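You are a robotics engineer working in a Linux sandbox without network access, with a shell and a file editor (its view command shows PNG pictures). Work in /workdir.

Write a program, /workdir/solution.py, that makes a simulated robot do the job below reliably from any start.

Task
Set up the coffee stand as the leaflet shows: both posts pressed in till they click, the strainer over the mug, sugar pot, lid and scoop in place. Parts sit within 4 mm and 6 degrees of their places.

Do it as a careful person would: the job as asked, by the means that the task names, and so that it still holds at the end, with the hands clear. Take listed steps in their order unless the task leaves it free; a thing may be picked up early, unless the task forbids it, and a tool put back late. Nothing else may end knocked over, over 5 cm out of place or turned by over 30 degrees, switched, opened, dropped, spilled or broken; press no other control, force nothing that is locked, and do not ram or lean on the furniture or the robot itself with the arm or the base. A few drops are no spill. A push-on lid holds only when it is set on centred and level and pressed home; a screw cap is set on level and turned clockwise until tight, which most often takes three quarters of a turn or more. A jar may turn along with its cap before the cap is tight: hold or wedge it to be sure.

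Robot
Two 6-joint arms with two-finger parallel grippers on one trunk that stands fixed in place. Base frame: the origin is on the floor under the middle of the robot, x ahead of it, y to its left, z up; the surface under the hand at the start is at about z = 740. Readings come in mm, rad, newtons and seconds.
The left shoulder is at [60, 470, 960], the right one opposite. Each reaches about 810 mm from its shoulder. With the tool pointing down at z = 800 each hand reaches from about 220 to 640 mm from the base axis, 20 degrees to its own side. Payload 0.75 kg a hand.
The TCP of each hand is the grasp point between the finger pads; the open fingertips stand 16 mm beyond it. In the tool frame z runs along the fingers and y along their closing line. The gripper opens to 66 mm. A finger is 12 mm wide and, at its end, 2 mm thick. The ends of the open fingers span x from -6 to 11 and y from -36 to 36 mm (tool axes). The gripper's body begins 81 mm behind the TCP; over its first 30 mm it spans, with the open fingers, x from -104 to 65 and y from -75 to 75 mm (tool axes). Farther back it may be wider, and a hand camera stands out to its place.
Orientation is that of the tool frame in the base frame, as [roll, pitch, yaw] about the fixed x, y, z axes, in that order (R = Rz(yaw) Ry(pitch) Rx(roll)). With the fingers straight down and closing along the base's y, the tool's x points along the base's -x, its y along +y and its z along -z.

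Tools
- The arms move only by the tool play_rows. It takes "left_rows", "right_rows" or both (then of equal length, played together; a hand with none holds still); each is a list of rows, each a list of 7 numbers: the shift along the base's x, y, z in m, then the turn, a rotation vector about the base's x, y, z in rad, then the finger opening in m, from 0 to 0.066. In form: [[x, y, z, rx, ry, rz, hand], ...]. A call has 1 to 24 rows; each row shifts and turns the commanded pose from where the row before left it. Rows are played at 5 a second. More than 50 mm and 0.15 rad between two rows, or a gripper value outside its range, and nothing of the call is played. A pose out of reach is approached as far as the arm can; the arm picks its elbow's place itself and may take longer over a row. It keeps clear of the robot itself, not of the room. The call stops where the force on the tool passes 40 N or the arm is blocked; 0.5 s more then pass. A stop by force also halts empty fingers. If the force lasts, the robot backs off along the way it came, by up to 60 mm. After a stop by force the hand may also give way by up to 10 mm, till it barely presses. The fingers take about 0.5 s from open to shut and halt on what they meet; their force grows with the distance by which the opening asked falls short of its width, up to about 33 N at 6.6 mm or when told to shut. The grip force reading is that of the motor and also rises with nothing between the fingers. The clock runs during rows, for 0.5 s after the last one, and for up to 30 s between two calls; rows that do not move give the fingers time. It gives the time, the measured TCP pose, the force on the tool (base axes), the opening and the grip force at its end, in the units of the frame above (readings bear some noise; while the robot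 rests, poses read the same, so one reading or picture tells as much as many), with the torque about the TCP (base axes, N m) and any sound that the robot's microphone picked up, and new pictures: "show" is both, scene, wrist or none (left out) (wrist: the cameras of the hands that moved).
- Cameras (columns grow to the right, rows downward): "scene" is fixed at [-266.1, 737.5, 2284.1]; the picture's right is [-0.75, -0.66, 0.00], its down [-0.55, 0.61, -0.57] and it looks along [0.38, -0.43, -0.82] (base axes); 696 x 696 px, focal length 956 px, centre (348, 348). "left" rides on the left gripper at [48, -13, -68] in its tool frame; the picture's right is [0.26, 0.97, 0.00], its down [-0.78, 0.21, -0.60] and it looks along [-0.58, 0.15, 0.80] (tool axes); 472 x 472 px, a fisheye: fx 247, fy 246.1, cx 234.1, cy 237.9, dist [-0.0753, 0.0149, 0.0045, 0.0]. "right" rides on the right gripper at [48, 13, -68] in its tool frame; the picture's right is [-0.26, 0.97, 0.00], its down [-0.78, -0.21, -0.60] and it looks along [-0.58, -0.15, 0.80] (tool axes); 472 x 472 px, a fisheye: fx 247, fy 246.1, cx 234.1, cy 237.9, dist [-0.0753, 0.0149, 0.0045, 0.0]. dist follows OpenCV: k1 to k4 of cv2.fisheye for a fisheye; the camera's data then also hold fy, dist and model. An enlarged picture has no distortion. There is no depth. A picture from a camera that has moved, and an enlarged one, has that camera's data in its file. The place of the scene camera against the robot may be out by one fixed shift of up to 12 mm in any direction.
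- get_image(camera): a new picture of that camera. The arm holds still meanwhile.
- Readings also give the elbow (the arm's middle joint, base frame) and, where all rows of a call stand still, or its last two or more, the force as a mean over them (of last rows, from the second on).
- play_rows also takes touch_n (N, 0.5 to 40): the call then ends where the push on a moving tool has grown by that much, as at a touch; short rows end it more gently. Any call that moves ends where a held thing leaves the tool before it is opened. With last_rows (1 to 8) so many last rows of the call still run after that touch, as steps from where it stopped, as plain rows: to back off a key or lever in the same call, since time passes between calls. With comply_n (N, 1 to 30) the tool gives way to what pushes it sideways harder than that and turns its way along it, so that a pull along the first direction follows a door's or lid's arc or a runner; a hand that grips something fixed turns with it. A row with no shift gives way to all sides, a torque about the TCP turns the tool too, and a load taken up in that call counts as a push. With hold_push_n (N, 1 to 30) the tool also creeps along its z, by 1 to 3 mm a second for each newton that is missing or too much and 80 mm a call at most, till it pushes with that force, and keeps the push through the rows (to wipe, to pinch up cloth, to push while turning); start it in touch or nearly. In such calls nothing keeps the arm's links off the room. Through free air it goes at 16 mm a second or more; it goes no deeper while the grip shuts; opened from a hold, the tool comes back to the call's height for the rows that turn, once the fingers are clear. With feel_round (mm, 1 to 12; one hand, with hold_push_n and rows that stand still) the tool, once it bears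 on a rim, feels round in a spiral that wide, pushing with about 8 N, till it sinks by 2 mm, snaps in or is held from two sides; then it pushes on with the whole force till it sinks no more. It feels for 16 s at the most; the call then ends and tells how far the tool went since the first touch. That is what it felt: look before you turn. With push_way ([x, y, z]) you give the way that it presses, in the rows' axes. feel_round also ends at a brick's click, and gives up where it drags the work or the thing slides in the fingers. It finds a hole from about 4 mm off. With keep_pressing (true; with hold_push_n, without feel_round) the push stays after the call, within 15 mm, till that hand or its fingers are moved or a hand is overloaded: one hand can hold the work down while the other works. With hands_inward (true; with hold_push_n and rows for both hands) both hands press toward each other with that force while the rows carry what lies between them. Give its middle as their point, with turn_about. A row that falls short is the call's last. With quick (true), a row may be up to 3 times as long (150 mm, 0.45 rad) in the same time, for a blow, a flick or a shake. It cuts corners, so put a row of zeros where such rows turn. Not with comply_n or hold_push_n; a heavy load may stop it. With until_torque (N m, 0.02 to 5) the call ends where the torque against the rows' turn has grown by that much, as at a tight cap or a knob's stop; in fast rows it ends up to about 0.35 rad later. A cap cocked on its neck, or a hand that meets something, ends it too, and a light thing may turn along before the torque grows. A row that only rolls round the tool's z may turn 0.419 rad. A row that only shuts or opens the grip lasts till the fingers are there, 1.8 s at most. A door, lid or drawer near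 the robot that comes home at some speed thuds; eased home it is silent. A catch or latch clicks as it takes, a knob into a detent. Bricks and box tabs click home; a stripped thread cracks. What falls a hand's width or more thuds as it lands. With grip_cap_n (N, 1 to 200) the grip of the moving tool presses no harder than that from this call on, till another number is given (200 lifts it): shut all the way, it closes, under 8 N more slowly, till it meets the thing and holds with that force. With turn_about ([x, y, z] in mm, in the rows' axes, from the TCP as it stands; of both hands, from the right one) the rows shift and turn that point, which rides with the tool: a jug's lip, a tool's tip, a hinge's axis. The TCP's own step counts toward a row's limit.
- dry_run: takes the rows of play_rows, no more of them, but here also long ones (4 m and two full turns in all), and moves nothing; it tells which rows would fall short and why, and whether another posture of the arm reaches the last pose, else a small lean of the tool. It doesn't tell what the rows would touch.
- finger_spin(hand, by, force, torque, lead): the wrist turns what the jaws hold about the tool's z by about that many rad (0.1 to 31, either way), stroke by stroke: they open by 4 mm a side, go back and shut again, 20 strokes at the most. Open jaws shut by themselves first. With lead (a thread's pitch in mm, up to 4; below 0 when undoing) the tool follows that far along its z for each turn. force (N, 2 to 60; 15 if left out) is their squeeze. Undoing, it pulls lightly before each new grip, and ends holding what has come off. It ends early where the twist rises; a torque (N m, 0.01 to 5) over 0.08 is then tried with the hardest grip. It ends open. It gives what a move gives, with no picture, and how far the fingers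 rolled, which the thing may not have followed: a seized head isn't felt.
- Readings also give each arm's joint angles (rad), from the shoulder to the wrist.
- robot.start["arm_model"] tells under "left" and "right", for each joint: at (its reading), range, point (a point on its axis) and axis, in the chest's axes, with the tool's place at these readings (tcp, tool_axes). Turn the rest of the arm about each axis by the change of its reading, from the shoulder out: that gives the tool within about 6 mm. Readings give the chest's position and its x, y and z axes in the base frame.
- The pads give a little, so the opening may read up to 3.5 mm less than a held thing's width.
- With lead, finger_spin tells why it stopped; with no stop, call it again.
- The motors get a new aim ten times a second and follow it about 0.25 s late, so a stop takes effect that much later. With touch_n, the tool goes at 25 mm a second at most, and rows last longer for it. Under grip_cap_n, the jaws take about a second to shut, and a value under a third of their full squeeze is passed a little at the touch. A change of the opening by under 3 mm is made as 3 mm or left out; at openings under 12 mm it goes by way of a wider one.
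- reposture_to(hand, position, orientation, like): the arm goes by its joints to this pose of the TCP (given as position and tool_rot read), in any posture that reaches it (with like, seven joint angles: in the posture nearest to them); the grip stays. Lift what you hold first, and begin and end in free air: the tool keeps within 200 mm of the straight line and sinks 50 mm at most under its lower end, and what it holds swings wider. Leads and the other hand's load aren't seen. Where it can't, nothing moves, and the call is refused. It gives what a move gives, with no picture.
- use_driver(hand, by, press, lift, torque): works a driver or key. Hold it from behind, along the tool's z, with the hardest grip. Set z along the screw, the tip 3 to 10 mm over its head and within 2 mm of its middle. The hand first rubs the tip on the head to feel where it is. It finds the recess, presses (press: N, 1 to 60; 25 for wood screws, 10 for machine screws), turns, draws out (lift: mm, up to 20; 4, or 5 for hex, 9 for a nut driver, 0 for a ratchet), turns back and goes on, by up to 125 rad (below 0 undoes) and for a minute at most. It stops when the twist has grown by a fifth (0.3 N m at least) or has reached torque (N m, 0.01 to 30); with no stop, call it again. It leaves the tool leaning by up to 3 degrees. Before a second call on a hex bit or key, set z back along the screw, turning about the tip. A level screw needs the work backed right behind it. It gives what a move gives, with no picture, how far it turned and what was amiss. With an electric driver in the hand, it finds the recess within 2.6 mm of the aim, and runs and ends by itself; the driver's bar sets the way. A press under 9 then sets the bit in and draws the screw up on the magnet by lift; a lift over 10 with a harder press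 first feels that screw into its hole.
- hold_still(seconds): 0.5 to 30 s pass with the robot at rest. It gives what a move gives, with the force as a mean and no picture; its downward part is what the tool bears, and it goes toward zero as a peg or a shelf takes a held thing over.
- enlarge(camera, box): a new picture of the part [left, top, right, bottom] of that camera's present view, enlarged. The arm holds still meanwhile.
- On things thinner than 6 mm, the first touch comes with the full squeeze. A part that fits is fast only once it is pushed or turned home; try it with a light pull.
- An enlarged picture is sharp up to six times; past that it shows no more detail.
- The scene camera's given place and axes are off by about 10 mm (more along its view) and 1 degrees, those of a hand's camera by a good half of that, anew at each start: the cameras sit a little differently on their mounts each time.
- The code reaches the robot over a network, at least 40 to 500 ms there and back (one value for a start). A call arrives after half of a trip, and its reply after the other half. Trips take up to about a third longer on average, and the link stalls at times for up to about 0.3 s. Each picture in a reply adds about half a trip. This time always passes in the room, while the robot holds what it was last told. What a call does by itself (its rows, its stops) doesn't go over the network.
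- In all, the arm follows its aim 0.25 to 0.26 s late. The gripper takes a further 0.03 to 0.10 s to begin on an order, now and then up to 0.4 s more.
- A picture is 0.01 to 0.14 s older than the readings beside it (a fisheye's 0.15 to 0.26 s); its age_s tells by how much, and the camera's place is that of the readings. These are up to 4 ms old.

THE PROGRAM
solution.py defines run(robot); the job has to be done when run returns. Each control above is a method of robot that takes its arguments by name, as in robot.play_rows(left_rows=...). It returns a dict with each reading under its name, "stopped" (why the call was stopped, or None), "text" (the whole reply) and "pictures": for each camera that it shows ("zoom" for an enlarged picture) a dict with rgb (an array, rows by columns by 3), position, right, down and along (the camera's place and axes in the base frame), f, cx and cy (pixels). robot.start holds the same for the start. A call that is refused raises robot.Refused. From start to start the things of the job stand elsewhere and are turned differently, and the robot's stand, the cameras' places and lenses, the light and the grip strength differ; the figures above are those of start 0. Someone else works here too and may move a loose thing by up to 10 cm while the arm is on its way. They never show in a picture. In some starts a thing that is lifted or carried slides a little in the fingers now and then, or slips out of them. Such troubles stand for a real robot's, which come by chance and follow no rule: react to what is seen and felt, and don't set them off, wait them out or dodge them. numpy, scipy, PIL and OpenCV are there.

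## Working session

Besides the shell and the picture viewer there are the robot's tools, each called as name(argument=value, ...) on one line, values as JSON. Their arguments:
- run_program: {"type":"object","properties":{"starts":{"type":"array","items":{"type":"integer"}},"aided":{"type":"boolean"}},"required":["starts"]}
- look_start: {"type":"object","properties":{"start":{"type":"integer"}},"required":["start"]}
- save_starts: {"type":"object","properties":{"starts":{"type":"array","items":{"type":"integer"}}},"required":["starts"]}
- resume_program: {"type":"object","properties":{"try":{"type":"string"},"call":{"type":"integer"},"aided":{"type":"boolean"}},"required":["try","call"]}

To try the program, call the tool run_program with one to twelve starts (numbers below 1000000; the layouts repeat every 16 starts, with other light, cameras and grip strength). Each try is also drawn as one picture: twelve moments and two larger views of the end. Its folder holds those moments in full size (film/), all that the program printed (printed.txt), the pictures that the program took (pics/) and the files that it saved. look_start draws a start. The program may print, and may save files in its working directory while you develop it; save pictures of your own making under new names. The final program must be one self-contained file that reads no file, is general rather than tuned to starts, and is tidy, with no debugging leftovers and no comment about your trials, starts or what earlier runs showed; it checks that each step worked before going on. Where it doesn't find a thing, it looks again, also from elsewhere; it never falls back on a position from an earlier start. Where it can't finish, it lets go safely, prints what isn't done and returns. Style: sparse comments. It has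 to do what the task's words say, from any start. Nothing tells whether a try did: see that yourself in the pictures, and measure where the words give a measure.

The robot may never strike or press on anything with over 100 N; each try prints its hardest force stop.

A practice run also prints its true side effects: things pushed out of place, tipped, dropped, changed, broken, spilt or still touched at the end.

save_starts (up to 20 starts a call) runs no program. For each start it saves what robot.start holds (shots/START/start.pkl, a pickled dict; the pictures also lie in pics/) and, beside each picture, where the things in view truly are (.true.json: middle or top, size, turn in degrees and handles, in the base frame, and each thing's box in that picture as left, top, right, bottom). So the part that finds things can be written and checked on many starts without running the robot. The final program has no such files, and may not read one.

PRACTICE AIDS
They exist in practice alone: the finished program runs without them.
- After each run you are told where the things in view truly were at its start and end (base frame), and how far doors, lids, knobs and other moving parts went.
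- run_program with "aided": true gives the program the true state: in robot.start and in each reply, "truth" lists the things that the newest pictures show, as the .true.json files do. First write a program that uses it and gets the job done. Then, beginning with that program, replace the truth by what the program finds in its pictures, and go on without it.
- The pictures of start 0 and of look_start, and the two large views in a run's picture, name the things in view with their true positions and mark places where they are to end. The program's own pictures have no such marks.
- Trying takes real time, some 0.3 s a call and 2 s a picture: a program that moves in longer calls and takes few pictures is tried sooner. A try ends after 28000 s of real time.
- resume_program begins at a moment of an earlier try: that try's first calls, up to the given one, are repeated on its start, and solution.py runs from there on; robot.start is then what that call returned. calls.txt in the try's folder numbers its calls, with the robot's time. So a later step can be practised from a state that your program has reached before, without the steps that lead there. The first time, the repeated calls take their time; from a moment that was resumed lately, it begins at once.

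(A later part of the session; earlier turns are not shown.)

```bash
cd /workdir && cat src/f_world.py
```

```text
# ---------------------------------------------------------------- what is where

ARM_DOUBT = np.r_[np.array([1.0, 0.9, 0.9, 2, 2, 2.2]) * DEG, 5, 5, 5, np.full(3, 0.45 * DEG)]
LYING, FALLEN, LEANING = (8, 8, 1, 0.01, 0.01, 0.2), (8, 8, 2, 0.08, 0.08, 0.2), (13, 13, 13, 0.22, 0.22, 0.22)
HANGING = pose(p=(0, 0, TABLE_Z + BEAKER_TOP))
TABLE_TONE = np.array([130, 160, 173])


class Thing:
    """A part or an obstacle. T is its pose in the room or, while it is held, in the tool's frame."""

    def __init__(self, name, kind, slot):
        self.name, self.kind, self.slot = name, kind, slice(slot, slot + 6)
        self.T, self.rest, self.holder = None, None, None
        self.support, self.seat, self.depth, self.grip = None, None, 0.0, None
        self.last, self.goal, self.quality = None, None, 0.0
        self.fast, self.astray, self.tight = False, False, False

    @property
    def pose(self):
        return self.holder.tool @ self.T if self.holder else self.T

    @property
    def middle(self):
        return apply(self.pose, self.kind.mid)

    @property
    def cloud(self):
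        return apply(self.pose, self.kind.cloud)

    @property
    def done(self):
        return bool(self.goal) and self.goal.holds(self, 6 if self.fast else 3.5) and self.fast == self.goal.clicks

    @property
    def snug(self):
        return self.done and self.goal.holds(self, 6, 3.5)

    def level(self):
        """Lays it on its rest, which fixes its height and tilt."""
        if self.rest is not None:
            self.T = flat_pose(*self.T[:2, 3], 0, yaw_of(self.T @ inv(self.rest))) @ self.rest


class World:
    """A Kalman filter over both arms' calibration and the poses of all things."""

    def __init__(self, arms):
        self.arms = arms
        kinds = dict(base=BASE, leaflet=LEAFLET, block=BLOCK, beaker=BEAKER, rest=REST, mug=MUG, pot=POT, lid=LID,
                     scoop=SCOOP, post_a=POST, post_b=POST, yoke=YOKE, strainer=STRAINER)
        self.things = [Thing(name, kind, 24 + 6 * k) for k, (name, kind) in enumerate(kinds.items())]
        vars(self).update({thing.name: thing for thing in self.things})
        self.parts, self.posts = self.things[5:], [self.post_a, self.post_b]
        self.P = np.diag(np.r_[ARM_DOUBT, ARM_DOUBT, np.ones(6 * len(kinds))] ** 2)

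    def known(self, *but):
        return [thing for thing in self.things if thing.T is not None and thing not in but]

    @contextlib.contextmanager
    def supposing(self):
        """Undoes afterwards all that is learnt meanwhile."""
        states = [(owner, dict(vars(owner))) for owner in (self, *self.arms, *self.things)]
        self.P = self.P.copy()
        yield
        for owner, state in states:
            vars(owner).update(state)

    def room(self, *but):
        return Room(np.vstack([PLATFORM.cloud] + [thing.cloud for thing in self.known(*but) if not thing.holder]))

    def tie(self, index, H, sigmas):
        """Makes these states follow H times the others, give or take sigmas."""
        rows = H @ self.P
        own = rows @ H.T + np.diag(np.square(sigmas))
        self.P[index], self.P[:, index] = rows, rows.T
        self.P[index, index] = own

    def put(self, thing, T, doubt=(3, 3, 3, 0.03, 0.03, 0.05), rest=None, holder=None, support=None, by=None):
        """Sets a pose anew; the doubt counts against its support, or against the arm by which it is known."""
        thing.T, thing.rest, thing.holder, thing.support = T, rest, holder, support
        thing.seat = inv(support.T) @ T if support else None
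        H = np.zeros((6, len(self.P)))
        if support:
            H[:, support.slot] = np.eye(6)
            H[:3, support.slot][:, 3:] = np.cross(np.eye(3), T[:3, 3] - support.T[:3, 3]).T
        elif by:
            first = 12 * self.arms.index(by)
            H[:, first:first + 6] = by.jacobian(by.q, T[:3, 3])
        self.tie(thing.slot, H, doubt)

    def slacken(self, thing, by):
        """Leaves room for a thing to have shifted and turned: a held one between the pads."""
        A = np.eye(6)
        A[:3, 3:] = np.cross(np.eye(3), thing.T[:3, 3] * bool(thing.holder)).T
        self.P[thing.slot, thing.slot] += A @ np.diag(np.square(by)) @ A.T

    def loosen(self, thing, by=(0.4, 0.4, 0.4, 0.004, 0.004, 0.004)):
        """Leaves room for the arm's own small errors, which change from one posture to the next."""
        if thing.support and thing.support.T is not None:
            play = 0.06 if thing.kind is SCOOP and thing.depth == PEG else 0.01
            T = thing.goal.settled(thing.T) if thing.done else thing.support.T @ thing.seat
            doubt = np.array([1, 1, 0.5, play, play, 0.03]) * (0.3 if thing.fast else 1)
            self.put(thing, T, doubt, thing.rest, support=thing.support)
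        self.P[thing.slot, thing.slot] += np.diag(np.square(by))
        if thing.rest is not None:
            thing.level()
            self.tie(slice(thing.slot.start + 2, thing.slot.start + 5), np.zeros((3, len(self.P))), [0.7, 0.004, 0.004])

    def drift(self, arm):
        first = 12 * self.arms.index(arm)
        self.P[first:first + 6, first:first + 6] += np.diag(np.square([0.001, 0.0015, 0.0015, 0.002, 0.002, 0.002]))

    def reseat(self):
        for thing in self.known():
            if thing.support and thing.support.T is not None:
                thing.T = thing.support.pose @ thing.seat

    def slopes(self, view, thing, point):
        """How the thing's pose against the camera changes with the filter's state."""
        H = np.zeros((6, len(self.P)))
        first, R = 12 * self.arms.index(view.arm), view.tool[:3, :3]
        if thing and not thing.holder:
            H[:, first:first + 6] = -view.arm.jacobian(view.q, point)
        H[:3, first + 6:first + 9] = -R
        H[:, first + 9:first + 12] = -np.vstack([np.cross(R.T, point - view.eye).T, R])
        if thing:
            H[:, thing.slot] = np.kron(np.eye(2), R if thing.holder else np.eye(3))
        return H

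    def absorb(self, H, S, change, cov):
        gain = self.P @ H.T @ np.linalg.inv(S)
        self.P = self.P - gain @ (S - cov) @ gain.T
        self.P = (self.P + self.P.T) / 2
        step = gain @ change
        for arm, x in zip(self.arms, step[:24].reshape(2, 12)):
            arm.offsets, arm.camera = arm.offsets + x[:6], nudged(arm.camera, x[6:])
        for thing in self.known():
            thing.T = nudged(thing.T, step[thing.slot])

    def scenery(self, view, *but):
        """The bodies that may hide a thing or show behind it."""
        bodies = [(fingers(round(view.opening, 1)), view.tool), (PLATFORM.shape, np.eye(4))]
        for thing in self.known(*but):
            if not thing.holder or thing.holder is view.arm:
                bodies.append((thing.kind.shape, view.tool @ thing.T if thing.holder else thing.T))
        return bodies

    def sight_fingers(self, view):
        """Calibrates the camera's place on the hand."""
        view.locate()
        H = self.slopes(view, None, view.tool[:3, 3])
        S = H @ self.P @ H.T + np.diag(np.square([0.15, 0.15, 0.15, 0.004, 0.004, 0.004]))
        tips, fits = fingers(round(view.opening, 1), 0, 30), []
        depth = math.sqrt(view.T[:3, 2] @ S[:3, :3] @ view.T[:3, 2])
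        for k in (-1.6, -0.8, 0, 0.8, 1.6) if depth > 1 else (0,):
            T = shifted(view.tool, view.T[:3, 2] * k * depth)
            if depth > 1:
                T = slide(view, tips, T, [], 4 * depth)[0]
            for reaches in ((14, 8), (5, 3)):
                fit = refine(view, tips, T, view.tool, S, [(fingers(round(view.opening, 1), 30), T)], reaches)
                T = fit.T
            fits.append(fit)
        fit = max(fits, key=lambda f: f.quality)
        if fit.quality > 0.45:
            self.absorb(H, S, between(view.tool, fit.T), fit.cov)
        return fit.quality

    def predict(self, view, thing):
        """Where the view should show the thing, the slopes of that, and its covariance."""
        view.locate()
        T = view.tool @ thing.T if thing.holder else thing.T
        H = self.slopes(view, thing, T[:3, 3])
        sight = apply(T, thing.kind.mid) - view.eye
        blur = norm(sight) / view.f
        floor = np.diag(np.square(np.r_[np.full(3, 0.05 + 0.2 * blur), np.full(3, (0.1 + 0.3 * blur) / thing.kind.radius)]))
        floor[:3, :3] += np.outer(sight, sight) * ((0.2 + 0.3 * blur) / thing.kind.radius) ** 2
        return T, H, H @ self.P @ H.T + floor

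    def match(self, view, thing, starts=()):
        """The best fit of the thing near where it is expected."""
        T, _, S = self.predict(view, thing)
        others = self.scenery(view, thing)
        scale = view.f / max(30.0, (apply(T, thing.kind.mid) - view.eye) @ view.T[:3, 2])
        doubt = math.sqrt(np.trace(S[:3, :3]) / 2 + np.trace(S[3:, 3:]) * norm(thing.kind.mid) ** 2 / 3)
        starts = list(starts) or [T]
        if doubt * scale > 4:
            starts.append(slide(view, thing.kind.shape, starts[0], others, 3 * doubt)[0])
        reaches = (22, 12, 7, 4) if doubt * scale > 8 else (12, 7, 4) if doubt * scale > 2 else (7, 4, 3)
        fits = [refine(view, thing.kind.shape, start, T, S, others, reaches) for start in starts]
        return max(fits, key=lambda f: f.quality * min(1.0, f.cover / 25))

    def sight(self, view, thing, starts=(), least=0.5, gate=40):
        """Takes in what the view shows of the thing. True: seen. False: not where it was. None: hidden."""
        if not thing.holder:
            self.loosen(thing)
        fit = self.match(view, thing, starts)
        if fit.quality < 0.8 and fit.cover >= 12 and not starts and not thing.fast:
            before, level, far = self.P.copy(), thing.rest is not None, 14 if fit.quality < 0.5 and thing is self.base else 3
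            self.slacken(thing, (far, far, 1, 0.005, 0.005, 0.06) if level else (2, 2, 2, 0.04, 0.04, 0.06))
            second = self.match(view, thing)
            if second.quality > max(fit.quality + 0.12, 0.6) and second.cover > 0.7 * fit.cover:
                fit = second
            else:
                self.P = before
        thing.quality = fit.quality
        thing.fit = fit  # dbg
        if fit.cover < 12:
            return None
        T, H, S = self.predict(view, thing)
        change = between(T, fit.T)
        if change @ np.linalg.solve(S, change) > gate:
            if thing.holder or fit.quality < 0.85 or fit.cover < 40:
                return False
            self.P[thing.slot, thing.slot] += np.outer(change, change)
            T, H, S = self.predict(view, thing)
        if fit.quality < least:
            return False
        self.absorb(H, S, change, fit.cov)
        if thing.support and thing.support.T is not None:
            thing.seat = inv(thing.support.T) @ thing.T
        elif thing.astray and thing.rest is None and not thing.holder:
            self.ground(thing)
        self.reseat()
        return True

    def ground(self, thing):
        """A fallen thing that comes near the table touches it."""
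        lowest = thing.cloud[thing.cloud[:, 2].argmin()]
        if lowest[2] < TABLE_Z + 11:
            H = np.zeros((1, len(self.P)))
            H[0, thing.slot] = np.r_[Z, np.cross(lowest - thing.T[:3, 3], Z)]
            S = H @ self.P @ H.T + 0.3
            share = S / (S + 1.5)
            self.absorb(H, S, share[0] * (TABLE_Z - lowest[2]), (1 - share) * S)

    def turn_over(self, view, thing):
        """Turns a thing half round its axis, if the view shows it so."""
        def turn():
            thing.T, thing.rest, thing.seat = (None if T is None else T @ pose(rot_z(PI)) for T in (thing.T, thing.rest, thing.seat))

        fits = []
        for _ in range(2):
            with self.supposing():
                self.slacken(thing, (2, 2, 2, 0.04, 0.04, 0.04))
                fits.append(self.match(view, thing))
            turn()
        note("  sides", *[f"{f.quality:.2f}/{f.cover:.0f}" for f in fits])
        if min(fit.cover for fit in fits) > 60 and fits[1].quality > max(0.8, fits[0].quality + 0.03):
            turn()

    def aim_handle(self, thing, views):
        """Turns a round thing so that its handle lies where the views show it, and tells how plain that is."""
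        yaws = wrap(np.arange(72) * 5 * DEG)
        spine = np.vstack([apply(part.at, np.outer([0.4, 1, 1.6], part.mid)) for part in thing.kind.handle])
        spine = np.vstack([spine @ rot_z(yaw).T for yaw in yaws])
        score = np.zeros(len(yaws))
        for view in views:
            T = self.predict(view, thing)[0]
            P = apply(T, spine)
            uv, far = view.project(P), np.linalg.norm(P - view.eye, axis=1)
            clear = cast([(thing.kind.shape[:1], T)] + self.scenery(view, thing), view.eye, unit(P - view.eye))[0] > far - 2
            ij = np.clip(uv.astype(int), 0, view.size - 1)
            value = (view.score(uv, thing.kind.handle[0].paint[0]) - 0.3) * clear * view.inside(uv)
            value *= np.where(value > 0, self.unexplained(view, thing)[ij[:, 1], ij[:, 0]], 1)
            score += value.reshape(len(yaws), -1).mean(1)
        score = (2 * score + np.roll(score, 1) + np.roll(score, -1)) / 4
        if score.max() > score[0] + 0.12:
            thing.T = thing.T @ pose(rot_z(yaws[score.argmax()]))
            thing.seat = inv(thing.support.T) @ thing.T if thing.support else None
            axis = np.r_[0, 0, 0, thing.T[:3, 2]]
            self.P[thing.slot, thing.slot] += np.outer(axis, axis) * 0.1 ** 2
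        return score.max()

    def unexplained(self, view, thing):
        """For each pixel, how far no known thing accounts for it (0 to 1)."""
        view.locate()
        grid = np.arange(2, view.size, 4.0)
        uv = np.stack(np.meshgrid(grid, grid), -1).reshape(-1, 2)
        bodies = self.scenery(view, thing)
        _, paint, _, owner = cast(bodies, view.eye, view.rays(uv))
        ground = view.on_plane(uv, TABLE_Z + 20)
        blind = (owner == 0) | (owner == 1) | (np.abs(ground[:, 0] - 560) > 440) | (np.abs(ground[:, 1] + 50) > 720)
        blind |= np.isin(owner, [k for k, (shape, _) in enumerate(bodies) if shape is LEAFLET.shape])

        def spread(mask):
            mask = cv2.dilate(mask.reshape(len(grid), -1).astype(np.uint8), np.ones((3, 3), np.uint8))
            return cv2.resize(mask, (view.size, view.size), interpolation=cv2.INTER_NEAREST)

        taken = spread(blind).astype(np.float32)
        for p in set(paint[owner > 1]):
            suits = view.S[..., p] if p != STEEL else 1 - view.S[..., [WOOD, PINE, RED]].max(-1)
            taken = np.maximum(taken, spread((paint == p) & (owner > 1)) * cv2.dilate(suits, np.ones((3, 3), np.uint8)))
        return 1 - taken

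    def candidates(self, view, thing, rests, near=None, count=3):
        """The best few poses, all unlike, at which the thing's colours lie on unexplained pixels, as (score, pose)."""
        if not rests:
            return []
        kind, free, found, best = thing.kind, self.unexplained(view, thing), [], []
< truncated 84 characters >t8), cv2.MORPH_CLOSE, np.ones((5, 5)))
        _, _, stats, centres = cv2.connectedComponentsWithStats(mask)
        for k, rest in itertools.product(np.argsort(-stats[1:, 4])[:5] + 1, rests):
            spot = view.on_plane(centres[k:k + 1], apply(rest, kind.mid)[2])[0]
            span = kind.radius * view.f / norm(spot - view.eye) / (unit(spot - view.eye) @ view.T[:3, 2]) ** 2
            if 0.03 * span ** 2 + 15 < stats[k, 4] < 25 * span ** 2 and (near is None or norm((spot - near)[:2]) < 200):
                found += correlate(view, free, kind, rest, spot, kind.yaws(rest, 15), span, stats[k])
        for score, T in sorted(found, key=lambda c: -c[0]):
            if len(best) < count and all((np.abs(between(T, U)) > [12, 12, 12, 0.5, 0.5, 0.5]).any() for _, U in best):
                best.append((score, T))
        return best

    def find(self, thing, views, rest, near, least, doubt=LYING):
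        """Searches the views for the thing lying so, and takes the best find that scores over least into the filter."""
        best, level = (least, None, None), rest if doubt is LYING else None
        for view in views:
            for score, T in self.candidates(view, thing, [rest], near):
                if score + 0.95 > best[0]:
                    with self.supposing():
                        self.put(thing, T, doubt, level)
                        fit = self.match(view, thing)
                    best = max(best, (score + fit.quality * min(1.0, fit.cover / 30), fit.T, view), key=lambda b: b[0])
            if best[0] > 1.62:
                break

        def take_in():
            self.put(thing, T, (40, 40, *doubt[2:]), level)
            return self.sight(first, thing, [T], 0.35)

        _, T, first = best
        with self.supposing():
            found = first and take_in()
        if found:
            take_in()
            for view in views:
                if view is not first and self.trusts(view, thing):
                    self.sight(view, thing)
            if thing.kind.handle:
                self.aim_handle(thing, views)
        return bool(found)

    def trusts(self, view, thing):
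        """A view that is hardly calibrated yet has to show most of the thing, or the fit may slide along an edge."""
        if np.trace(self.predict(view, thing)[2][:3, :3]) < 12 ** 2:
            return True
        fit = self.match(view, thing)
        return fit.quality > 0.8 and fit.length > 3.5 * thing.kind.radius

    def find_seated(self, thing, views, spots):
        """Tries each of the spots for the thing, and takes it to be in the one that fits best."""
        def seat(spot):
            self.put(thing, spot.T, (1, 1, 1, 0.02, 0.02, 0.1), support=spot.support)
            thing.depth = spot.depth
            fits = [self.match(view, thing) for view in views]
            return sum(f.quality * f.cover for f in fits) / (10 + sum(f.cover for f in fits))

        with self.supposing():
            scores = [seat(spot) for spot in spots]
        note("  seated", thing.name, np.round(scores, 2).tolist())
        if max(scores, default=0) > 0.62:
            seat(spots[np.argmax(scores)])
        return max(scores, default=0) > 0.62

    def sockets(self, *supports):
        """The free holes of the peg block and of the base that take a post."""
        spots = [Spot(flat_pose(x, 0, BLOCK_TOP - PEG), self.block, PEG) for x in BLOCK_SPOTS]
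        spots += [Spot(flat_pose(*hole, BASE_TOP - PEG), self.base, PEG, 0.5) for hole in POST_SPOTS]
        feet = [thing.T[:3, 3] for thing in self.known() if thing.kind in (POST, SCOOP) and not thing.holder]
        return [spot for spot in spots if spot.support in supports and spot.support.T is not None
                and all(norm(spot.T[:3, 3] - foot) > 15 for foot in feet)]

    def look_for(self, thing, views, near=None, least=1.0):
        """Searches the views for a thing that lies as things of its kind do at first."""
        if thing is self.leaflet:
            return self.find_leaflet(views)
        if thing.astray and thing.rest is None:
            return False
        if thing.kind is POST:
            return self.find_seated(thing, views, self.sockets(self.block))
        if thing is self.strainer:
            return self.find_in_beaker(views, near, least)
        return self.find(thing, views, thing.kind.rests[0], near, least, (8, 8, 8, 0.15, 0.15, 0.2) if thing is self.yoke else LYING)

    def find_in_beaker(self, views, near, least):
        """The beaker's bare steel hardly shows, so it is found by the strainer that hangs in it."""
        self.beaker.T, before = None, self.beaker.T
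        found = self.find(self.strainer, views, HANGING, near, least)
        self.beaker.T = before
        if found:
            self.hang_strainer()
        return found

    def hang_strainer(self):
        self.put(self.beaker, flat_pose(*self.strainer.T[:2, 3], TABLE_Z))
        self.strainer.depth = SOCK

    def find_all(self, views):
        """Searches the views for all that is not known yet, the big things first."""
        for thing in (self.base, self.leaflet, self.block, self.post_a, self.post_b, self.yoke, self.strainer, self.pot,
                      self.lid, self.mug, self.rest, self.scoop):
            if thing.T is None:
                self.look_for(thing, views)

    def find_leaflet(self, views):
        """Tries the tent card at all places along the back of the table, for where blue gives way to its white face."""
        def contrast(place, gap):
            rim = [((-130, y, 0), (0.44, 0, 0.9), -X) for y in range(-195, 196, 26)]
            rim += [((130 * (u - 1), 210 * side, 266 * u), -side * Y, side * Y) for u in (0.05, 0.15, 0.3) for side in (1, -1)]
            edge, inward, outward = np.array(rim).transpose(1, 0, 2)
            P, turn = np.array([edge + gap * inward, edge + gap * outward]), place[:, 2, None, None]
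            P = np.stack([place[:, 0, None, None] + P[..., 0] * np.cos(turn) - P[..., 1] * np.sin(turn),
                          place[:, 1, None, None] + P[..., 0] * np.sin(turn) + P[..., 1] * np.cos(turn),
                          TABLE_Z + P[..., 2] + 0 * turn], -1)
            total = 0
            for view, warmth in zip(views, warmths):
                uv = view.project(P)
                ij = np.clip(uv.astype(int), 0, view.size - 1)
                value = np.where(view.inside(uv), warmth[ij[..., 1], ij[..., 0]], np.nan)
                total = total + np.nansum((value[:, 0] - value[:, 1]) * (view.score(uv[:, 0], WHITE) + 0.2), 1)
            return total

        warmths, best = [], np.array([870, 50, 0])
        for view in views:
            view.locate()
            L, a, b = np.moveaxis(tones(view.rgb), -1, 0)
            warmths.append(np.where(L > -0.9, step_up(a - b, -0.3, -0.05), np.nan))
        for counts, step, gap in (((8, 18, 8), (16, 25, 0.07), 20), ((5, 5, 5), (4, 6, 0.015), 7)):
            places = best + np.array(list(itertools.product(*(range(-n, n + 1) for n in counts)))) * step
            scores = contrast(places, gap)
            best = places[scores.argmax()]
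        self.leaflet.worth = scores.max()  # dbg
        if scores.max() > 4:
            self.put(self.leaflet, flat_pose(*best[:2], TABLE_Z, best[2]), rest=LEAFLET.rests[0])
        return self.leaflet.T is not None


class Inquiry:
    """Finds out from several views how a lost part has come to rest: in one of the spots, on the table or anyhow.

    A guess is a pose with its doubt."""

    def __init__(self, world, thing, spots):
        self.world, self.thing, self.spots, self.guess = world, thing, spots, None
        self.rests = thing.kind.rests + [HANGING] * (thing is world.strainer)

    def spot_at(self, T):
        return next((spot for spot in self.spots if norm((spot.T - T)[:3, 3]) < 5 and tilt_of(T) < 0.2), None)

    def rest_at(self, T):
        return next((rest for rest in self.rests if rest[2, :3] @ T[2, :3] > 0.997 and abs(rest[2, 3] - T[2, 3]) < 3), None)

    def share_sunk(self, T):
        """How much of the thing would be within the table, the base or the peg block."""
        P = apply(T, self.thing.kind.cloud)
        sunk = P[:, 2] < TABLE_Z - 4
        for solid in {self.world.base, self.world.block}.intersection(self.world.known()):
            Q = apply(inv(solid.T), P)
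            sunk |= (np.abs(Q - solid.kind.mid) < np.ptp(solid.kind.hull, axis=0) / 2 - 3).all(1)
        return sunk.mean()

    def colour_gain(self, view):
        """By how much the colours within the thing's outline suit it better than what lies behind it."""
        thing = self.thing
        P = thing.cloud[::len(thing.kind.cloud) // 400 + 1]
        uv, rays, others = view.project(P), unit(P - view.eye), self.world.scenery(view, thing)
        _, paint, _, owner = cast([(thing.kind.shape, thing.T)] + others, view.eye, rays)
        gain = view.score(uv, paint) - view.score(uv, cast(others, view.eye, rays)[1])
        return (gain * view.inside(uv) * (owner == 0)).mean()

    def weigh(self, guess, views):
        """Fits a guess to the views. Gives its merit, how strongly each view speaks for it, and the bettered guess."""
        w, thing, votes = self.world, self.thing, {}
        with w.supposing():
            w.put(thing, *guess)
            for view in views * min(2, len(views)):
                fit = w.match(view, thing)
                T, H, S = w.predict(view, thing)
                change = between(T, fit.T)
                surprise = min(50.0, change @ np.linalg.solve(S, change))
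                if fit.quality > 0.3 and fit.cover > 12 and surprise < 50:
                    w.absorb(H, S, change, fit.cov)
                    w.slacken(thing, (0.7, 0.7, 0.7, 0.005, 0.005, 0.005))
                edges = (fit.quality - 0.3 - surprise / 200) * fit.length / (5 * thing.kind.radius)
                votes[view] = edges + 0.5 * self.colour_gain(view)
            T = thing.T
        credit = 0.07 if self.spot_at(T) else 0.07 * (self.rest_at(T) is not None) - self.share_sunk(T)
        return np.mean(list(votes.values())) + credit, list(votes.values()), (T, guess[1])

    def guesses(self, view, close):
        w, thing, kind = self.world, self.thing, self.thing.kind
        heading = rot_z(yaw_of(thing.last.T)) if thing.last else np.eye(3)
        found = [(pose(R, spot.T[:3, 3]), (1.5, 1.5, 1, 0.05, 0.05, 0.15)) for spot in self.spots
                 for R in [spot.T[:3, :3], heading][:1 + bool(kind.fold)] if view.inside(view.project(spot.T[:3, 3]))]
        raised = [shifted(rest, BASE_TOP * Z) for rest in kind.rests + kind.falls]
        for rests, doubt in ((self.rests, LYING), (kind.falls, FALLEN), (raised, LEANING), (kind.leanings * close, LEANING)):
            found += [(T, doubt) for _, T in w.candidates(view, thing, rests)]
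        return found

    def consider(self, views, close):
        """Keeps the guess that suits the views best, new ones being drawn from the first. Gives the views' votes."""
        def ranked(guesses, views):
            return sorted((self.weigh(guess, views) for guess in guesses), key=lambda result: -result[0])

        results = ranked(self.guesses(views[0], close) + [self.guess] * bool(self.guess), views[:1])
        if results and close:
            results = ranked([guess for _, _, guess in results[:5]] + [self.guess] * bool(self.guess), views)
            (T, doubt), mid = results[0][2], self.thing.kind.mid
            twins = [(T @ pose(rotv(PI * axis), mid) @ pose(p=-mid), doubt) for axis in (X, Y, Z)]
            results = sorted(results + ranked(twins, views), key=lambda result: -result[0])
        self.results = results  # dbg
        merit, votes, guess = results[0] if results else (-1, [], None)
        self.guess = guess if merit > 0 else self.guess
        return votes if merit > 0 else []

    def conclude(self, views):
        w, thing, T = self.world, self.thing, self.guess[0]
        if thing is w.yoke and T[2, 2] < 0:
            T = T @ pose(rotv(PI * X), YOKE_TOP * Z)
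        spot, rest, room = self.spot_at(T), self.rest_at(T), w.room()
        w.put(thing, T, (2, 2, 2, 0.05, 0.05, 0.05), None if spot else rest, support=spot and spot.support)
        P = thing.cloud
        buried = (room.heights[room.cells(P)] - P[:, 2]).max()
        thing.depth = spot.depth if spot else min(buried, SOCK) * (buried > 12 and rest is None)
        if thing.rest is HANGING:
            w.hang_strainer()
        for view in views:
            w.sight(view, thing)
        if thing.kind.handle:
            w.aim_handle(thing, views)


def correlate(view, free, kind, rest, spot, yaws, span, blob):
    """Slides the kind's picture, at each yaw, over a blob and gives the best place for each."""
    cell = max(1.0, span / 18)
    half, home = 23, view.project(spot)
    reach = int(min(22, max(blob[2:4]) / 2 / cell * 0.6 + 6 + 10 * (blob[4] < 0.3 * span ** 2)))
    grid = np.arange(-half - reach, half + reach + 1) * cell
    uv = home + np.stack(np.meshgrid(grid, grid), -1)
    ij = np.clip(uv.astype(int), 0, view.size - 1)
    valid = (free[ij[..., 1], ij[..., 0]] * view.inside(uv, 0)).astype(np.float32)
    S = view.S[ij[..., 1], ij[..., 0]]
    D, found = view.rays(uv[reach:-reach, reach:-reach].reshape(-1, 2)), []

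    size = (fft.next_fast_len(len(grid), True),) * 2
    spectra = fft.rfft2(np.moveaxis(np.dstack([S, np.ones_like(valid)]), -1, 0) * valid, size)

    def total(*terms):
        product = sum(spectrum * fft.rfft2(mask.astype(np.float32), size).conj() for spectrum, mask in terms)
        return fft.irfft2(product, size)[:2 * reach + 1, :2 * reach + 1]

    for yaw in yaws:
        T = pose(rot_z(yaw) @ rest[:3, :3])
        T[:3, 3] = spot - T[:3, :3] @ kind.mid
        _, paint, _, owner = cast([(kind.shape, T)], view.eye, D)
        paint = np.where(owner == 0, paint, -1).reshape(2 * half + 1, -1)
        inside = (paint >= 0).astype(np.uint8)
        if inside.sum() < 10:
            continue
        ring = cv2.dilate(inside, np.ones((5, 5), np.uint8)) - inside
        score = total(*[(1.6 * spectra[p] - 0.6 * spectra[-1], paint == p) for p in set(paint[paint >= 0])])
        score /= 0.3 * inside.sum() + 0.7 * total((spectra[-1], inside))
        _, best, _, corner = cv2.minMaxLoc(score - total((spectra[kind.paint], ring)) / ring.sum())
        there = view.on_plane([home + (np.array(corner) - reach) * cell], spot[2])[0]
        found.append((best, shifted(T, there - spot)))
    return found


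def balance_white(arm, views):
    """Scales the camera's colours so that the table has its usual tone."""
    pixels = np.vstack([view.raw[:view.size // 2:4, ::4].reshape(-1, 3) for view in views]).astype(np.float32)
    blue = pixels[(pixels[:, 2] > 1.12 * pixels[:, 0]) & (pixels[:, 2] > 0.92 * pixels[:, 1]) & (pixels[:, 1] > 60)]
    if len(blue) > 500:
        arm.white = TABLE_TONE / np.median(blue, 0)
    for view in views:
        view.develop()
```

```bash
cd /workdir && cat src/e_arm.py src/c_parts.py
```

```text
# ---------------------------------------------------------------- the arms

UPPER, CRANK, FORE, HAND = math.hypot(60, 300), math.atan2(60, 300), 300.0, 199.7
LOW = np.array([-2.9, -1.7, 0.42, -2.6, 0.25, -2.9])
HIGH = np.array([2.9, 1.17, 2.95, 2.6, 2.13, 2.9])
PARK = np.array([-0.1, -0.3, 1.6, 0, 1.84, 0])
SPRINGS = np.array([130, 265, 220, 100, 130, 100]) * 1000.0
OPEN = 66.0
METRES = np.array([1000, 1000, 1000, 1, 1, 1])
CAMERAS = {"left": pose(rotv([-0.5442, -0.4184, 1.2639]), (47.7, -12.7, -67.7)),
           "right": pose(rotv([-0.4485, -0.5823, 1.7589]), (47.6, 12.6, -68.0))}
FISHEYE = np.array([[247, 0, 234.1], [0, 246.1, 237.9], [0, 0, 1]]), np.array([-0.0753, 0.0149, 0.0045, 0])


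class Setback(Exception):
    """A step did not go as planned."""


class Replan(Setback):
    """Things are not where the plan took them to be."""


class Lost(Setback):
    """A thing has gone from its place or from the hand."""

    def __init__(self, thing):
        super().__init__("the %s is not where it was" % thing.name)
        self.thing = thing


def camera_of(picture):
    U, _, V = np.linalg.svd(np.array([picture["right"], picture["down"], picture["along"]]).T)
    return pose(U @ V, picture["position"])


class Arm:
    """One arm. Joint vectors are as the motors read them; tool_at and solve give and take true poses."""

    def __init__(self, robot, side):
        self.robot, self.side = robot, side
        self.sign = -1 if side == "left" else 1
        self.shoulder = np.array([60, -470.0 * self.sign, 960])
        self.offsets, self.camera, self.white = np.zeros(6), CAMERAS[side], np.ones(3)
        self.held, self.grip, self.width = None, OPEN, 0.0
        self.trim, self.way, self.bias = np.zeros((2, 6)), np.zeros(6), np.zeros(6)
        self.note(robot.start)
        self.set_aim(self.q + self.lag(self.q)[0])
        lens = inv(self.read) @ camera_of(robot.start["pictures"][side])
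        self.lens = lens if norm(between(lens, self.camera)[:3]) > 2.2 else self.camera

    def frames(self, q):
        """The axes of the six joints, a point on each, and the tool's pose."""
        waist = rot_z(self.sign * q[0])
        elbow = self.shoulder + waist @ rot_y(q[1] + CRANK)[:, 2] * UPPER
        fore = waist @ rot_y(q[1] + q[2])
        wrist = elbow + FORE * fore[:, 2]
        rolled = fore @ rot_z(self.sign * q[3])
        R = rolled @ rot_y(q[4]) @ rot_z(self.sign * q[5])
        axes = np.array([self.sign * Z, waist[:, 1], waist[:, 1], self.sign * fore[:, 2], rolled[:, 1], self.sign * R[:, 2]])
        return axes, np.array([self.shoulder, self.shoulder, elbow, wrist, wrist, wrist]), pose(R, wrist + HAND * R[:, 2])

    def forward(self, q):
        return self.frames(q)[2]

    def inverse(self, T):
        """Joint angles for one pose or many; NaN where the wrist cannot get there."""
        W = T[..., :3, 3] - HAND * T[..., :3, 2] - self.shoulder
        turn, out = np.arctan2(W[..., 1], W[..., 0]), np.hypot(W[..., 0], W[..., 1])
        far = np.hypot(out, W[..., 2])
        cos = (UPPER ** 2 + far ** 2 - FORE ** 2) / (2 * UPPER * far)
        upper = np.arctan2(out, W[..., 2]) - np.arccos(np.where(np.abs(cos) < 1, cos, np.nan))
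        fore = np.arctan2(out - UPPER * np.sin(upper), W[..., 2] - UPPER * np.cos(upper))
        c, s, cf, sf = np.cos(turn), np.sin(turn), np.cos(fore), np.sin(fore)
        M = np.stack([c * cf, s * cf, -sf, -s, c, 0 * c, c * sf, s * sf, cf], -1).reshape(T[..., :3, :3].shape) @ T[..., :3, :3]
        return np.stack([self.sign * turn, upper - CRANK, fore - upper + CRANK,
                         self.sign * np.arctan2(M[..., 1, 2], M[..., 0, 2]), np.arccos(np.clip(M[..., 2, 2], -1, 1)),
                         self.sign * np.arctan2(M[..., 2, 1], -M[..., 2, 0])], -1)

    def tool_at(self, q):
        return self.forward(q + self.offsets)

    def solve(self, T):
        return self.inverse(T) - self.offsets

    def jacobian(self, q, point):
        axes, origins, _ = self.frames(q + self.offsets)
        return np.vstack([np.cross(axes, point - origins).T, axes.T])

    @property
    def tool(self):
        return self.tool_at(self.q)

    def note(self, reply):
        side = self.side
        self.read = pose(Rotation.from_euler("xyz", reply[side + "_tool_rot"]).as_matrix(), reply[side + "_position"])
        self.q = self.inverse(nudged(self.read, self.bias))
        if np.isnan(self.q).any():
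            self.q = np.delete(reply[side + "_joint angles"], 2)
        self.opening = max(0.0, float(reply[side + "_opening"]))
        self.force = np.array(reply.get(side + "_mean force", reply[side + "_contact_force"]), float)  # dbg
        if self.held and self.held.kind is POST and any(sound in str(reply.get("heard")) for sound in ("snap", "click")):
            self.held.fast = True
        return reply

    def call(self, tool, **arguments):
        try:
            return getattr(self.robot, tool)(**arguments)
        except self.robot.Refused as refusal:
            raise Setback("the %s arm refused: %s" % (self.side, refusal)) from refusal

    def lag(self, q):
        """How far the aim leads a joint at rest under gravity, and the width of its friction to either side."""
        upper, fore, out = math.sin(q[1] + CRANK), math.sin(q[1] + q[2]), self.forward(np.r_[0, q[1:]])[0, 2]
        sag = [0, 2 - 17.5 * upper - 16.5 * fore - 1.6 * out, -1.5 - 3 * fore - 4.6 * out,
               8 * math.sin(q[3]) * math.sin(q[4]), -1 - 2 * out, 0]
        return np.array(sag) / 1000, np.array([2.3, 5.2 + 10.5 * upper + 7.7 * fore, 5.3, 2, 2.5, 2]) / 1000

    def lead(self, q, way):
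        sag, friction = self.lag(q)
        up, down = self.trim
        return sag + way * friction + ((1 + way) * up + (1 - way) * down) / 2

    def set_aim(self, q):
        self.aim, self.command = q.copy(), self.forward(q)

    def row(self, T):
        """The row that takes the commanded pose to T."""
        step = np.round(between(self.command, T) / METRES, 4)
        self.command = nudged(self.command, step * METRES)
        return [*step, self.grip / 1000]

    def send(self, aims, rest=0, **options):
        """Plays the aims, one to a row, and then some still rows."""
        if not np.isfinite(aims).all():
            raise Setback("the %s arm cannot reach that far" % self.side)
        rows = []
        for aim in aims:
            count, steps = 0, [np.full(6, np.inf)]
            while max(max(norm(s[:3]) / 49, norm(s[3:]) / 0.148) for s in steps) > 1:
                count += 1
                poses = [self.forward(q) for q in np.linspace(self.aim, aim, count + 1)]
                steps = [between(A, B) for A, B in zip(poses, poses[1:])]
            rows += [self.row(T) for T in poses[1:]]
            self.aim = aim
        rows += [[0, 0, 0, 0, 0, 0, self.grip / 1000]] * rest
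        for first in range(0, len(rows), 24):
            reply = self.note(self.call("play_rows", **{self.side + "_rows": rows[first:first + 24]}, **options))
            stopped = reply["stopped"] or "out of reach" * ("out of reach" in reply["text"])
            if stopped:
                self.set_aim(self.q)
            if self.held and ("left the tool" in stopped or self.opening < 0.4 * self.width):
                raise Lost(self.held)
            if stopped:
                return stopped
        return None

    def head(self, dq):
        """Notes which way each joint turns last."""
        self.way = np.where(np.abs(dq) > 0.0005, np.sign(dq), self.way)

    def follow(self, path, speed=40.0, rest=0, **options):
        """Goes along the joint path, easing in and out, with sag and friction made up for."""
        path = np.array([self.q] + list(path))
        if not np.isfinite(path).all():
            raise Setback("the %s arm cannot reach that far" % self.side)
        poses = [self.forward(q) for q in path]
        steps = [between(A, B) for A, B in zip(poses, poses[1:])]
        length = np.r_[0, np.cumsum([max(norm(s[:3]), 320 * norm(s[3:]), 1e-6) for s in steps])]
        count = math.ceil(length[-1] / speed)
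        pace = np.minimum(1, 0.4 * np.minimum(np.arange(1, count + 3), np.arange(count + 2, 0, -1))) if count > 1 else [1]
        marks = np.r_[0, np.cumsum(pace)] / np.sum(pace) * length[-1]
        points = np.array([np.interp(marks, length, joint) for joint in path.T]).T
        aims = []
        for last, q in zip(points, points[1:]):
            self.head(q - last)
            aims.append(q + self.lead(q, self.way))
        return self.send(aims, rest, **options)

    def learn(self, goal, rate):
        """Trims the lead by what a move in free air fell short."""
        share = np.where(np.outer([1, -1], self.way) < 0, [0.6, 0.6, 0.9, 1, 1, 1], 1)
        self.trim += share * np.clip(goal - self.q, -0.025, 0.025) * rate

    def go(self, path, speed=40.0, rest=2, **options):
        stopped = self.follow(path, speed, rest, **options)
        if stopped:
            raise Setback("the %s arm stopped: %s" % (self.side, stopped))
        self.learn(path[-1], 0.5 if rest > 1 else 0)

    def line(self, T, start=None, step=15.0):
        """Joints along the straight way to T."""
        start = self.tool if start is None else start
        d = between(start, T)
        count = math.ceil(max(norm(d[:3]) / step, norm(d[3:]) / 0.08, 1))
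        return self.solve(np.array([nudged(start, d * k / count) for k in range(1, count + 1)]))

    def glide(self, T, speed=12.0, rest=3, **options):
        path = self.line(T)
        if not within(path).all():
            raise Setback("the %s arm cannot reach that far" % self.side)
        self.go(path, speed, rest, **options)

    def inch(self, point, move, learn=0.7):
        """Shifts a point, given in the tool frame, by a short way. The wrist's joints stick, so they stay as they are."""
        dq = np.r_[np.linalg.solve(self.jacobian(self.q, apply(self.tool, point))[:3, :3], move), 0, 0, 0]
        goal = self.q + dq
        self.head(dq)
        if not self.send(np.linspace(self.q, goal, math.ceil(norm(move) / 3) + 1) + self.lead(goal, self.way), 3):
            self.learn(goal, learn)

    def settle(self, T, point=(0, 0, 0), near=0.7, tilt=0.015):
        """Brings the tool to T, and then the point, given in the tool frame, closer still."""
        for _ in range(3):
            miss = between(self.tool, T)
            if norm(miss[:3]) > 7 or norm(miss[3:]) > tilt:
                self.glide(T)
        for _ in range(3):
            miss = apply(T, point) - apply(self.tool, point)
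            if norm(miss * [1, 1, 0.5]) > near:
                self.inch(point, miss)

    def close_in(self, T, point=(0, 0, 0), learn=0.0):
        """The last few millimetres to T. Nothing is to be learnt from a move that may end in a touch."""
        self.inch(point, apply(T, point) - apply(self.tool, point), learn)

    def relax(self):
        """Takes the strain out of the joints, so that the hand stays where it is when it lets go."""
        self.send([self.q + self.lead(self.q, np.zeros(6))], 1)

    def press(self, T, point, force, rows=4, rest=2):
        """Aims past T by as much as the joints give when the point pushes with that force."""
        q = self.solve(T)
        give = self.jacobian(q, apply(T, point))[:3].T @ force / SPRINGS
        return self.send(np.linspace(self.aim, q + give + self.lead(q, np.sign(give)), rows + 1)[1:], rest)

    def resync(self, q):
        """Goes to q by its joints, which also makes the aim known exactly."""
        T = self.forward(q)
        self.note(self.call("reposture_to", hand=self.side, position=list(T[:3, 3]), like=list(np.insert(q, 2, 0)),
                            orientation=list(Rotation.from_matrix(T[:3, :3]).as_euler("xyz"))))
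        self.set_aim(q)

    def set_grip(self, opening, rest=2, **options):
        self.grip = float(np.clip(opening, 0, OPEN))
        return self.send([], rest, **options)

    def shoot(self, points=None):
        """An enlarged picture that takes in the points, or a wide one."""
        low, high = (95, 45), (375, 285)
        if points is not None:
            C = apply(inv(self.tool @ self.camera), points)
            C[:, 2] = np.maximum(C[:, 2], 0.35 * np.linalg.norm(C, axis=1))
            uv = cv2.fisheye.distortPoints((C[:, :2] / C[:, 2:])[None], *FISHEYE)[0]
            low = np.clip(uv.min(0), [85, 30], [330, 300])
            high = np.clip(uv.max(0), low + 60, [390, 360])
        picture = self.call("enlarge", camera=self.side, box=[int(v) for v in (*low, *high)])["pictures"]["zoom"]
        T = camera_of(picture) @ inv(self.lens)
        self.q, self.bias = self.inverse(T), between(self.read, T)
        return View(picture, self)


def within(q, margin=0.0):
    return ((q > LOW + margin) & (q < HIGH - margin)).all(-1)


# ---------------------------------------------------------------- the parts

TABLE_Z = 740.0
FEET, BASE_TOP, RECESS, PEG, SCOOP_HOLE = 3.0, 24.0, 6.0, 14.0, 16.0
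MUG_SPOT, POT_SPOT, SCOOP_SPOT, POST_SPOTS = (-35, 0), (80, -18), (85, 36), ((-93, 0), (23, 0))
POT_TOP, LID_PLUG, SHOULDER, YOKE_TOP, BEAKER_TOP, BLOCK_TOP = 46.0, 5.9, 144.0, 12.0, 80.0, 22.0
BLOCK_SPOTS, SOCK = (-60, 0, 60), 60.0


def tipped(tilt, way=90):
    return rot_z(way * DEG) @ rot_y(tilt * DEG)[:, 2]


class Kind:
    """A shape with its main paint and its symmetry about z (0: round).

    Given by the axis that points up are its rests on the table, the further ones in which a fall may leave it,
    and the brinks from which it topples into a better one."""

    def __init__(self, shape, paint, fold, rests=(Z,), falls=(), brinks=(), step=5.0, handle=False):
        self.shape, self.paint, self.fold, self.handle = shape, paint, fold, shape[1:] if handle else []
        self.cloud = np.vstack([apply(part.at, part.surface(step)) for part in shape])
        self.mid = (self.cloud.min(0) + self.cloud.max(0)) / 2
        self.radius = np.linalg.norm(self.cloud - self.mid, axis=1).max()
        self.hull = self.cloud[ConvexHull(self.cloud).vertices]
        self.rests, self.falls, self.brinks = ([self.laid(unit(up)) for up in ups] for ups in (rests, falls, brinks))
        self.leanings = [self.laid(tipped(tilt, way)) for tilt in range(15, 180, 30)
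                         for way in range(0, 360 // fold if fold else 1, 90 if abs(tilt - 90) > 60 else 60)]

    def laid(self, up):
        return pose(turn_between(up, Z), (0, 0, TABLE_Z - (self.hull @ up).min()))

    def yaws(self, rest, step):
        """The turns on the table, step degrees apart, that differ from each other."""
        alike = self.fold == 0 and abs(rest[2, 2]) > 0.99
        return np.arange(0, step if alike else 360 // max(1, self.fold), step) * DEG


def base_shape():
    holes = [(*MUG_SPOT, 28.7, BASE_TOP - RECESS), (*POT_SPOT, 25.3, BASE_TOP - RECESS),
             (*SCOOP_SPOT, 6.5, BASE_TOP - SCOOP_HOLE)] + [(*spot, 6.35, BASE_TOP - PEG) for spot in POST_SPOTS]
    return box(-118, 118, -56, 56, FEET, BASE_TOP, WOOD, holes) + box(-5, 5, 35, 40, 0, FEET, BLACK)


def mug_shape():
    wall = [(0, 0), (26, 0), (27.4, 1.3), (27.4, 53.8), (28.1, 55), (27.3, 56), (25.7, 56), (24.9, 55), (25.9, 53.8),
            (25.9, 3), (0, 3)]
    handle = [(0, -27.4, 17.5), (0, -44, 22.6), (0, -44, 43.2), (0, -39.3, 47.9), (0, -27.4, 47.9)]
    return ([Lathe(wall, [WHITE] * 3 + [NAVY, NAVY, WHITE, NAVY, NAVY, SHADE, SHADE])]
            + [rod(a, b, 2.7, NAVY) for a, b in zip(handle, handle[1:])])


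def yoke_shape():
    ring = Lathe([(27.7, 0.4), (38.9, 0.4), (38.9, 11.7), (29.1, 12), (27.65, 10.8), (27.7, 0.4)], WOOD, plain=(5,))
    return ([ring] + box(33, 76, -16, 16, 0.7, 11.7, WOOD, [(58, 0, 5.9, -9)])
            + box(-76, -33, -16, 16, 0.7, 11.7, WOOD, [(-58, 0, 5.9, -9)]))


BASE = Kind(base_shape(), WOOD, 1)
MUG = Kind(mug_shape(), SHADE, 1, falls=[(0.82, 0.57, 0.01), (-0.82, 0.57, 0.01), -Z], handle=True)
POT = Kind([Lathe([(0, 0), (24.05, 0), (24.5, POT_TOP), (22.4, POT_TOP), (22.25, 29), (0, 29)], [RED] * 4 + [WHITE])],
           RED, 0, falls=[Y, -Z])
LID = Kind([Lathe([(0, 0), (17.8, 0), (17.8, LID_PLUG), (25, LID_PLUG), (25, 7.85), (8, 14), (8, 23.9), (6, 26), (0, 26)],
                  [RED] * 5 + [BLACK] * 3)], RED, 0, falls=[tipped(136)], brinks=[tipped(35), tipped(55)], step=4.0)
SCOOP = Kind([Lathe([(0, 0), (4.1, 0), (6, 2), (6, 76), (0, 76)], PINE),
              Lathe([(0, -6), (7.3, -5.7), (13.45, -1), (15, 6), (12.9, 6), (11, 0), (0, -4)], PINE,
                    pose(rotv(X * PI / 2), (0, 0, 89)), plain=(1,))],
             PINE, 1, [Y, -Y], step=4.0)
POST = Kind([Lathe([(0, 0), (6, 0), (6, PEG), (11, PEG), (11, 21.8), (7.9, 25.9), (10.2, 32.7), (8.3, 39.7),
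                    (8.8, SHOULDER), (4.9, SHOULDER), (4.9, 155), (3.3, 158), (0, 158)], WOOD)],
            WOOD, 0, [], [(0, 1, -0.018)], step=4.0)
YOKE = Kind(yoke_shape(), WOOD, 2, step=4.0)
STRAINER = Kind([Lathe([(0, -60), (5, -59), (19, -25), (24, 0), (34, 0), (34, 1.6), (33.5, 2.6), (23.7, 2.6), (18, -25),
                        (0, -58)], PINE, plain=(1, 2, 8)), rod((0, -45, 5.3), (0, -81.6, 5.3), 5.95, WOOD, ())],
                PINE, 1, [], [(0.83, 0.34, 0.44), (-0.83, 0.34, 0.44), (0, -0.11, -0.99)],
                [tipped(tilt, way) for tilt in (55, 72) for way in range(0, 360, 30)], step=4.0, handle=True)
BEAKER = Kind([Lathe([(0, 0), (32, 0), (32, BEAKER_TOP), (30, BEAKER_TOP), (30, 2), (0, 2)], STEEL)], STEEL, 0, step=7.0)
BLOCK = Kind(box(-90, 90, -30, 30, 0, BLOCK_TOP, PINE, [(x, 0, 6.8, 8) for x in BLOCK_SPOTS]), PINE, 2, step=7.0)
REST = Kind(box(-51, -39.4, -30, 30, 0, 12, PINE) + box(39.4, 51, -30, 30, 0, 12, PINE)
            + box(-39.4, 39.4, -8, 8, 0, 5.2, PINE), PINE, 2, step=4.0)
LEAFLET = Kind([Block([(x, y, z) for x, z in ((-130, 0), (0, 266), (130, 0)) for y in (-210, 210)], WHITE)], WHITE, 2,
               step=18.0)
PLATFORM = Kind(box(120, 200, -640, 640, 760, 840, BLACK), BLACK, 2, step=18.0)

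TIP, FINGER = 16.0, 90.0
HAND_BOXES = np.array([[[-26, -77, -98], [26, 77, -72]], [[-116, -24, -138], [22, 24, -93]],
                       [[20, -25, -96], [67, 25, -68]], [[-38, -38, -222], [38, 38, -130]]], float)


def finger_corners(opening, side, near, far):
    return [(x, side * (opening / 2 + y), TIP - d) for d in (near, far)
            for x in (7.9 + 0.214 * d, -2.2 - 0.342 * d) for y in (0.09 * d - 0.14, 0.82 + 0.406 * d)]


@functools.lru_cache(64)
def fingers(opening, near=0, far=FINGER):
    return [Block(finger_corners(opening, side, near, far), BLACK) for side in (1, -1)]


def finger_gap(P, opening):
    """About how far points, given in the tool frame, lie outside the fingers."""
    x, y, d = P[:, 0], np.abs(P[:, 1]) - opening / 2, TIP - P[:, 2]
    across = np.maximum(np.maximum(x - 7.9 - 0.214 * d - 0.3 * np.maximum(d - 35, 0), -2.2 - 0.342 * d - x) * 0.95, np.abs(x) - 31)
    through = np.maximum(np.maximum(np.minimum(0.09 * d, 4) - y, (y - 0.82 - 0.406 * d) * 0.93), y - 29)
    return outside(np.stack([across, through, np.maximum(-d, d - FINGER)], -1))


def body_gap(P):
    return outside(np.maximum(HAND_BOXES[:, 0] - P[:, None], P[:, None] - HAND_BOXES[:, 1])).min(1)


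def outside(excess):
    return np.linalg.norm(np.maximum(excess, 0), axis=-1) + np.minimum(excess.max(-1), 0)
```

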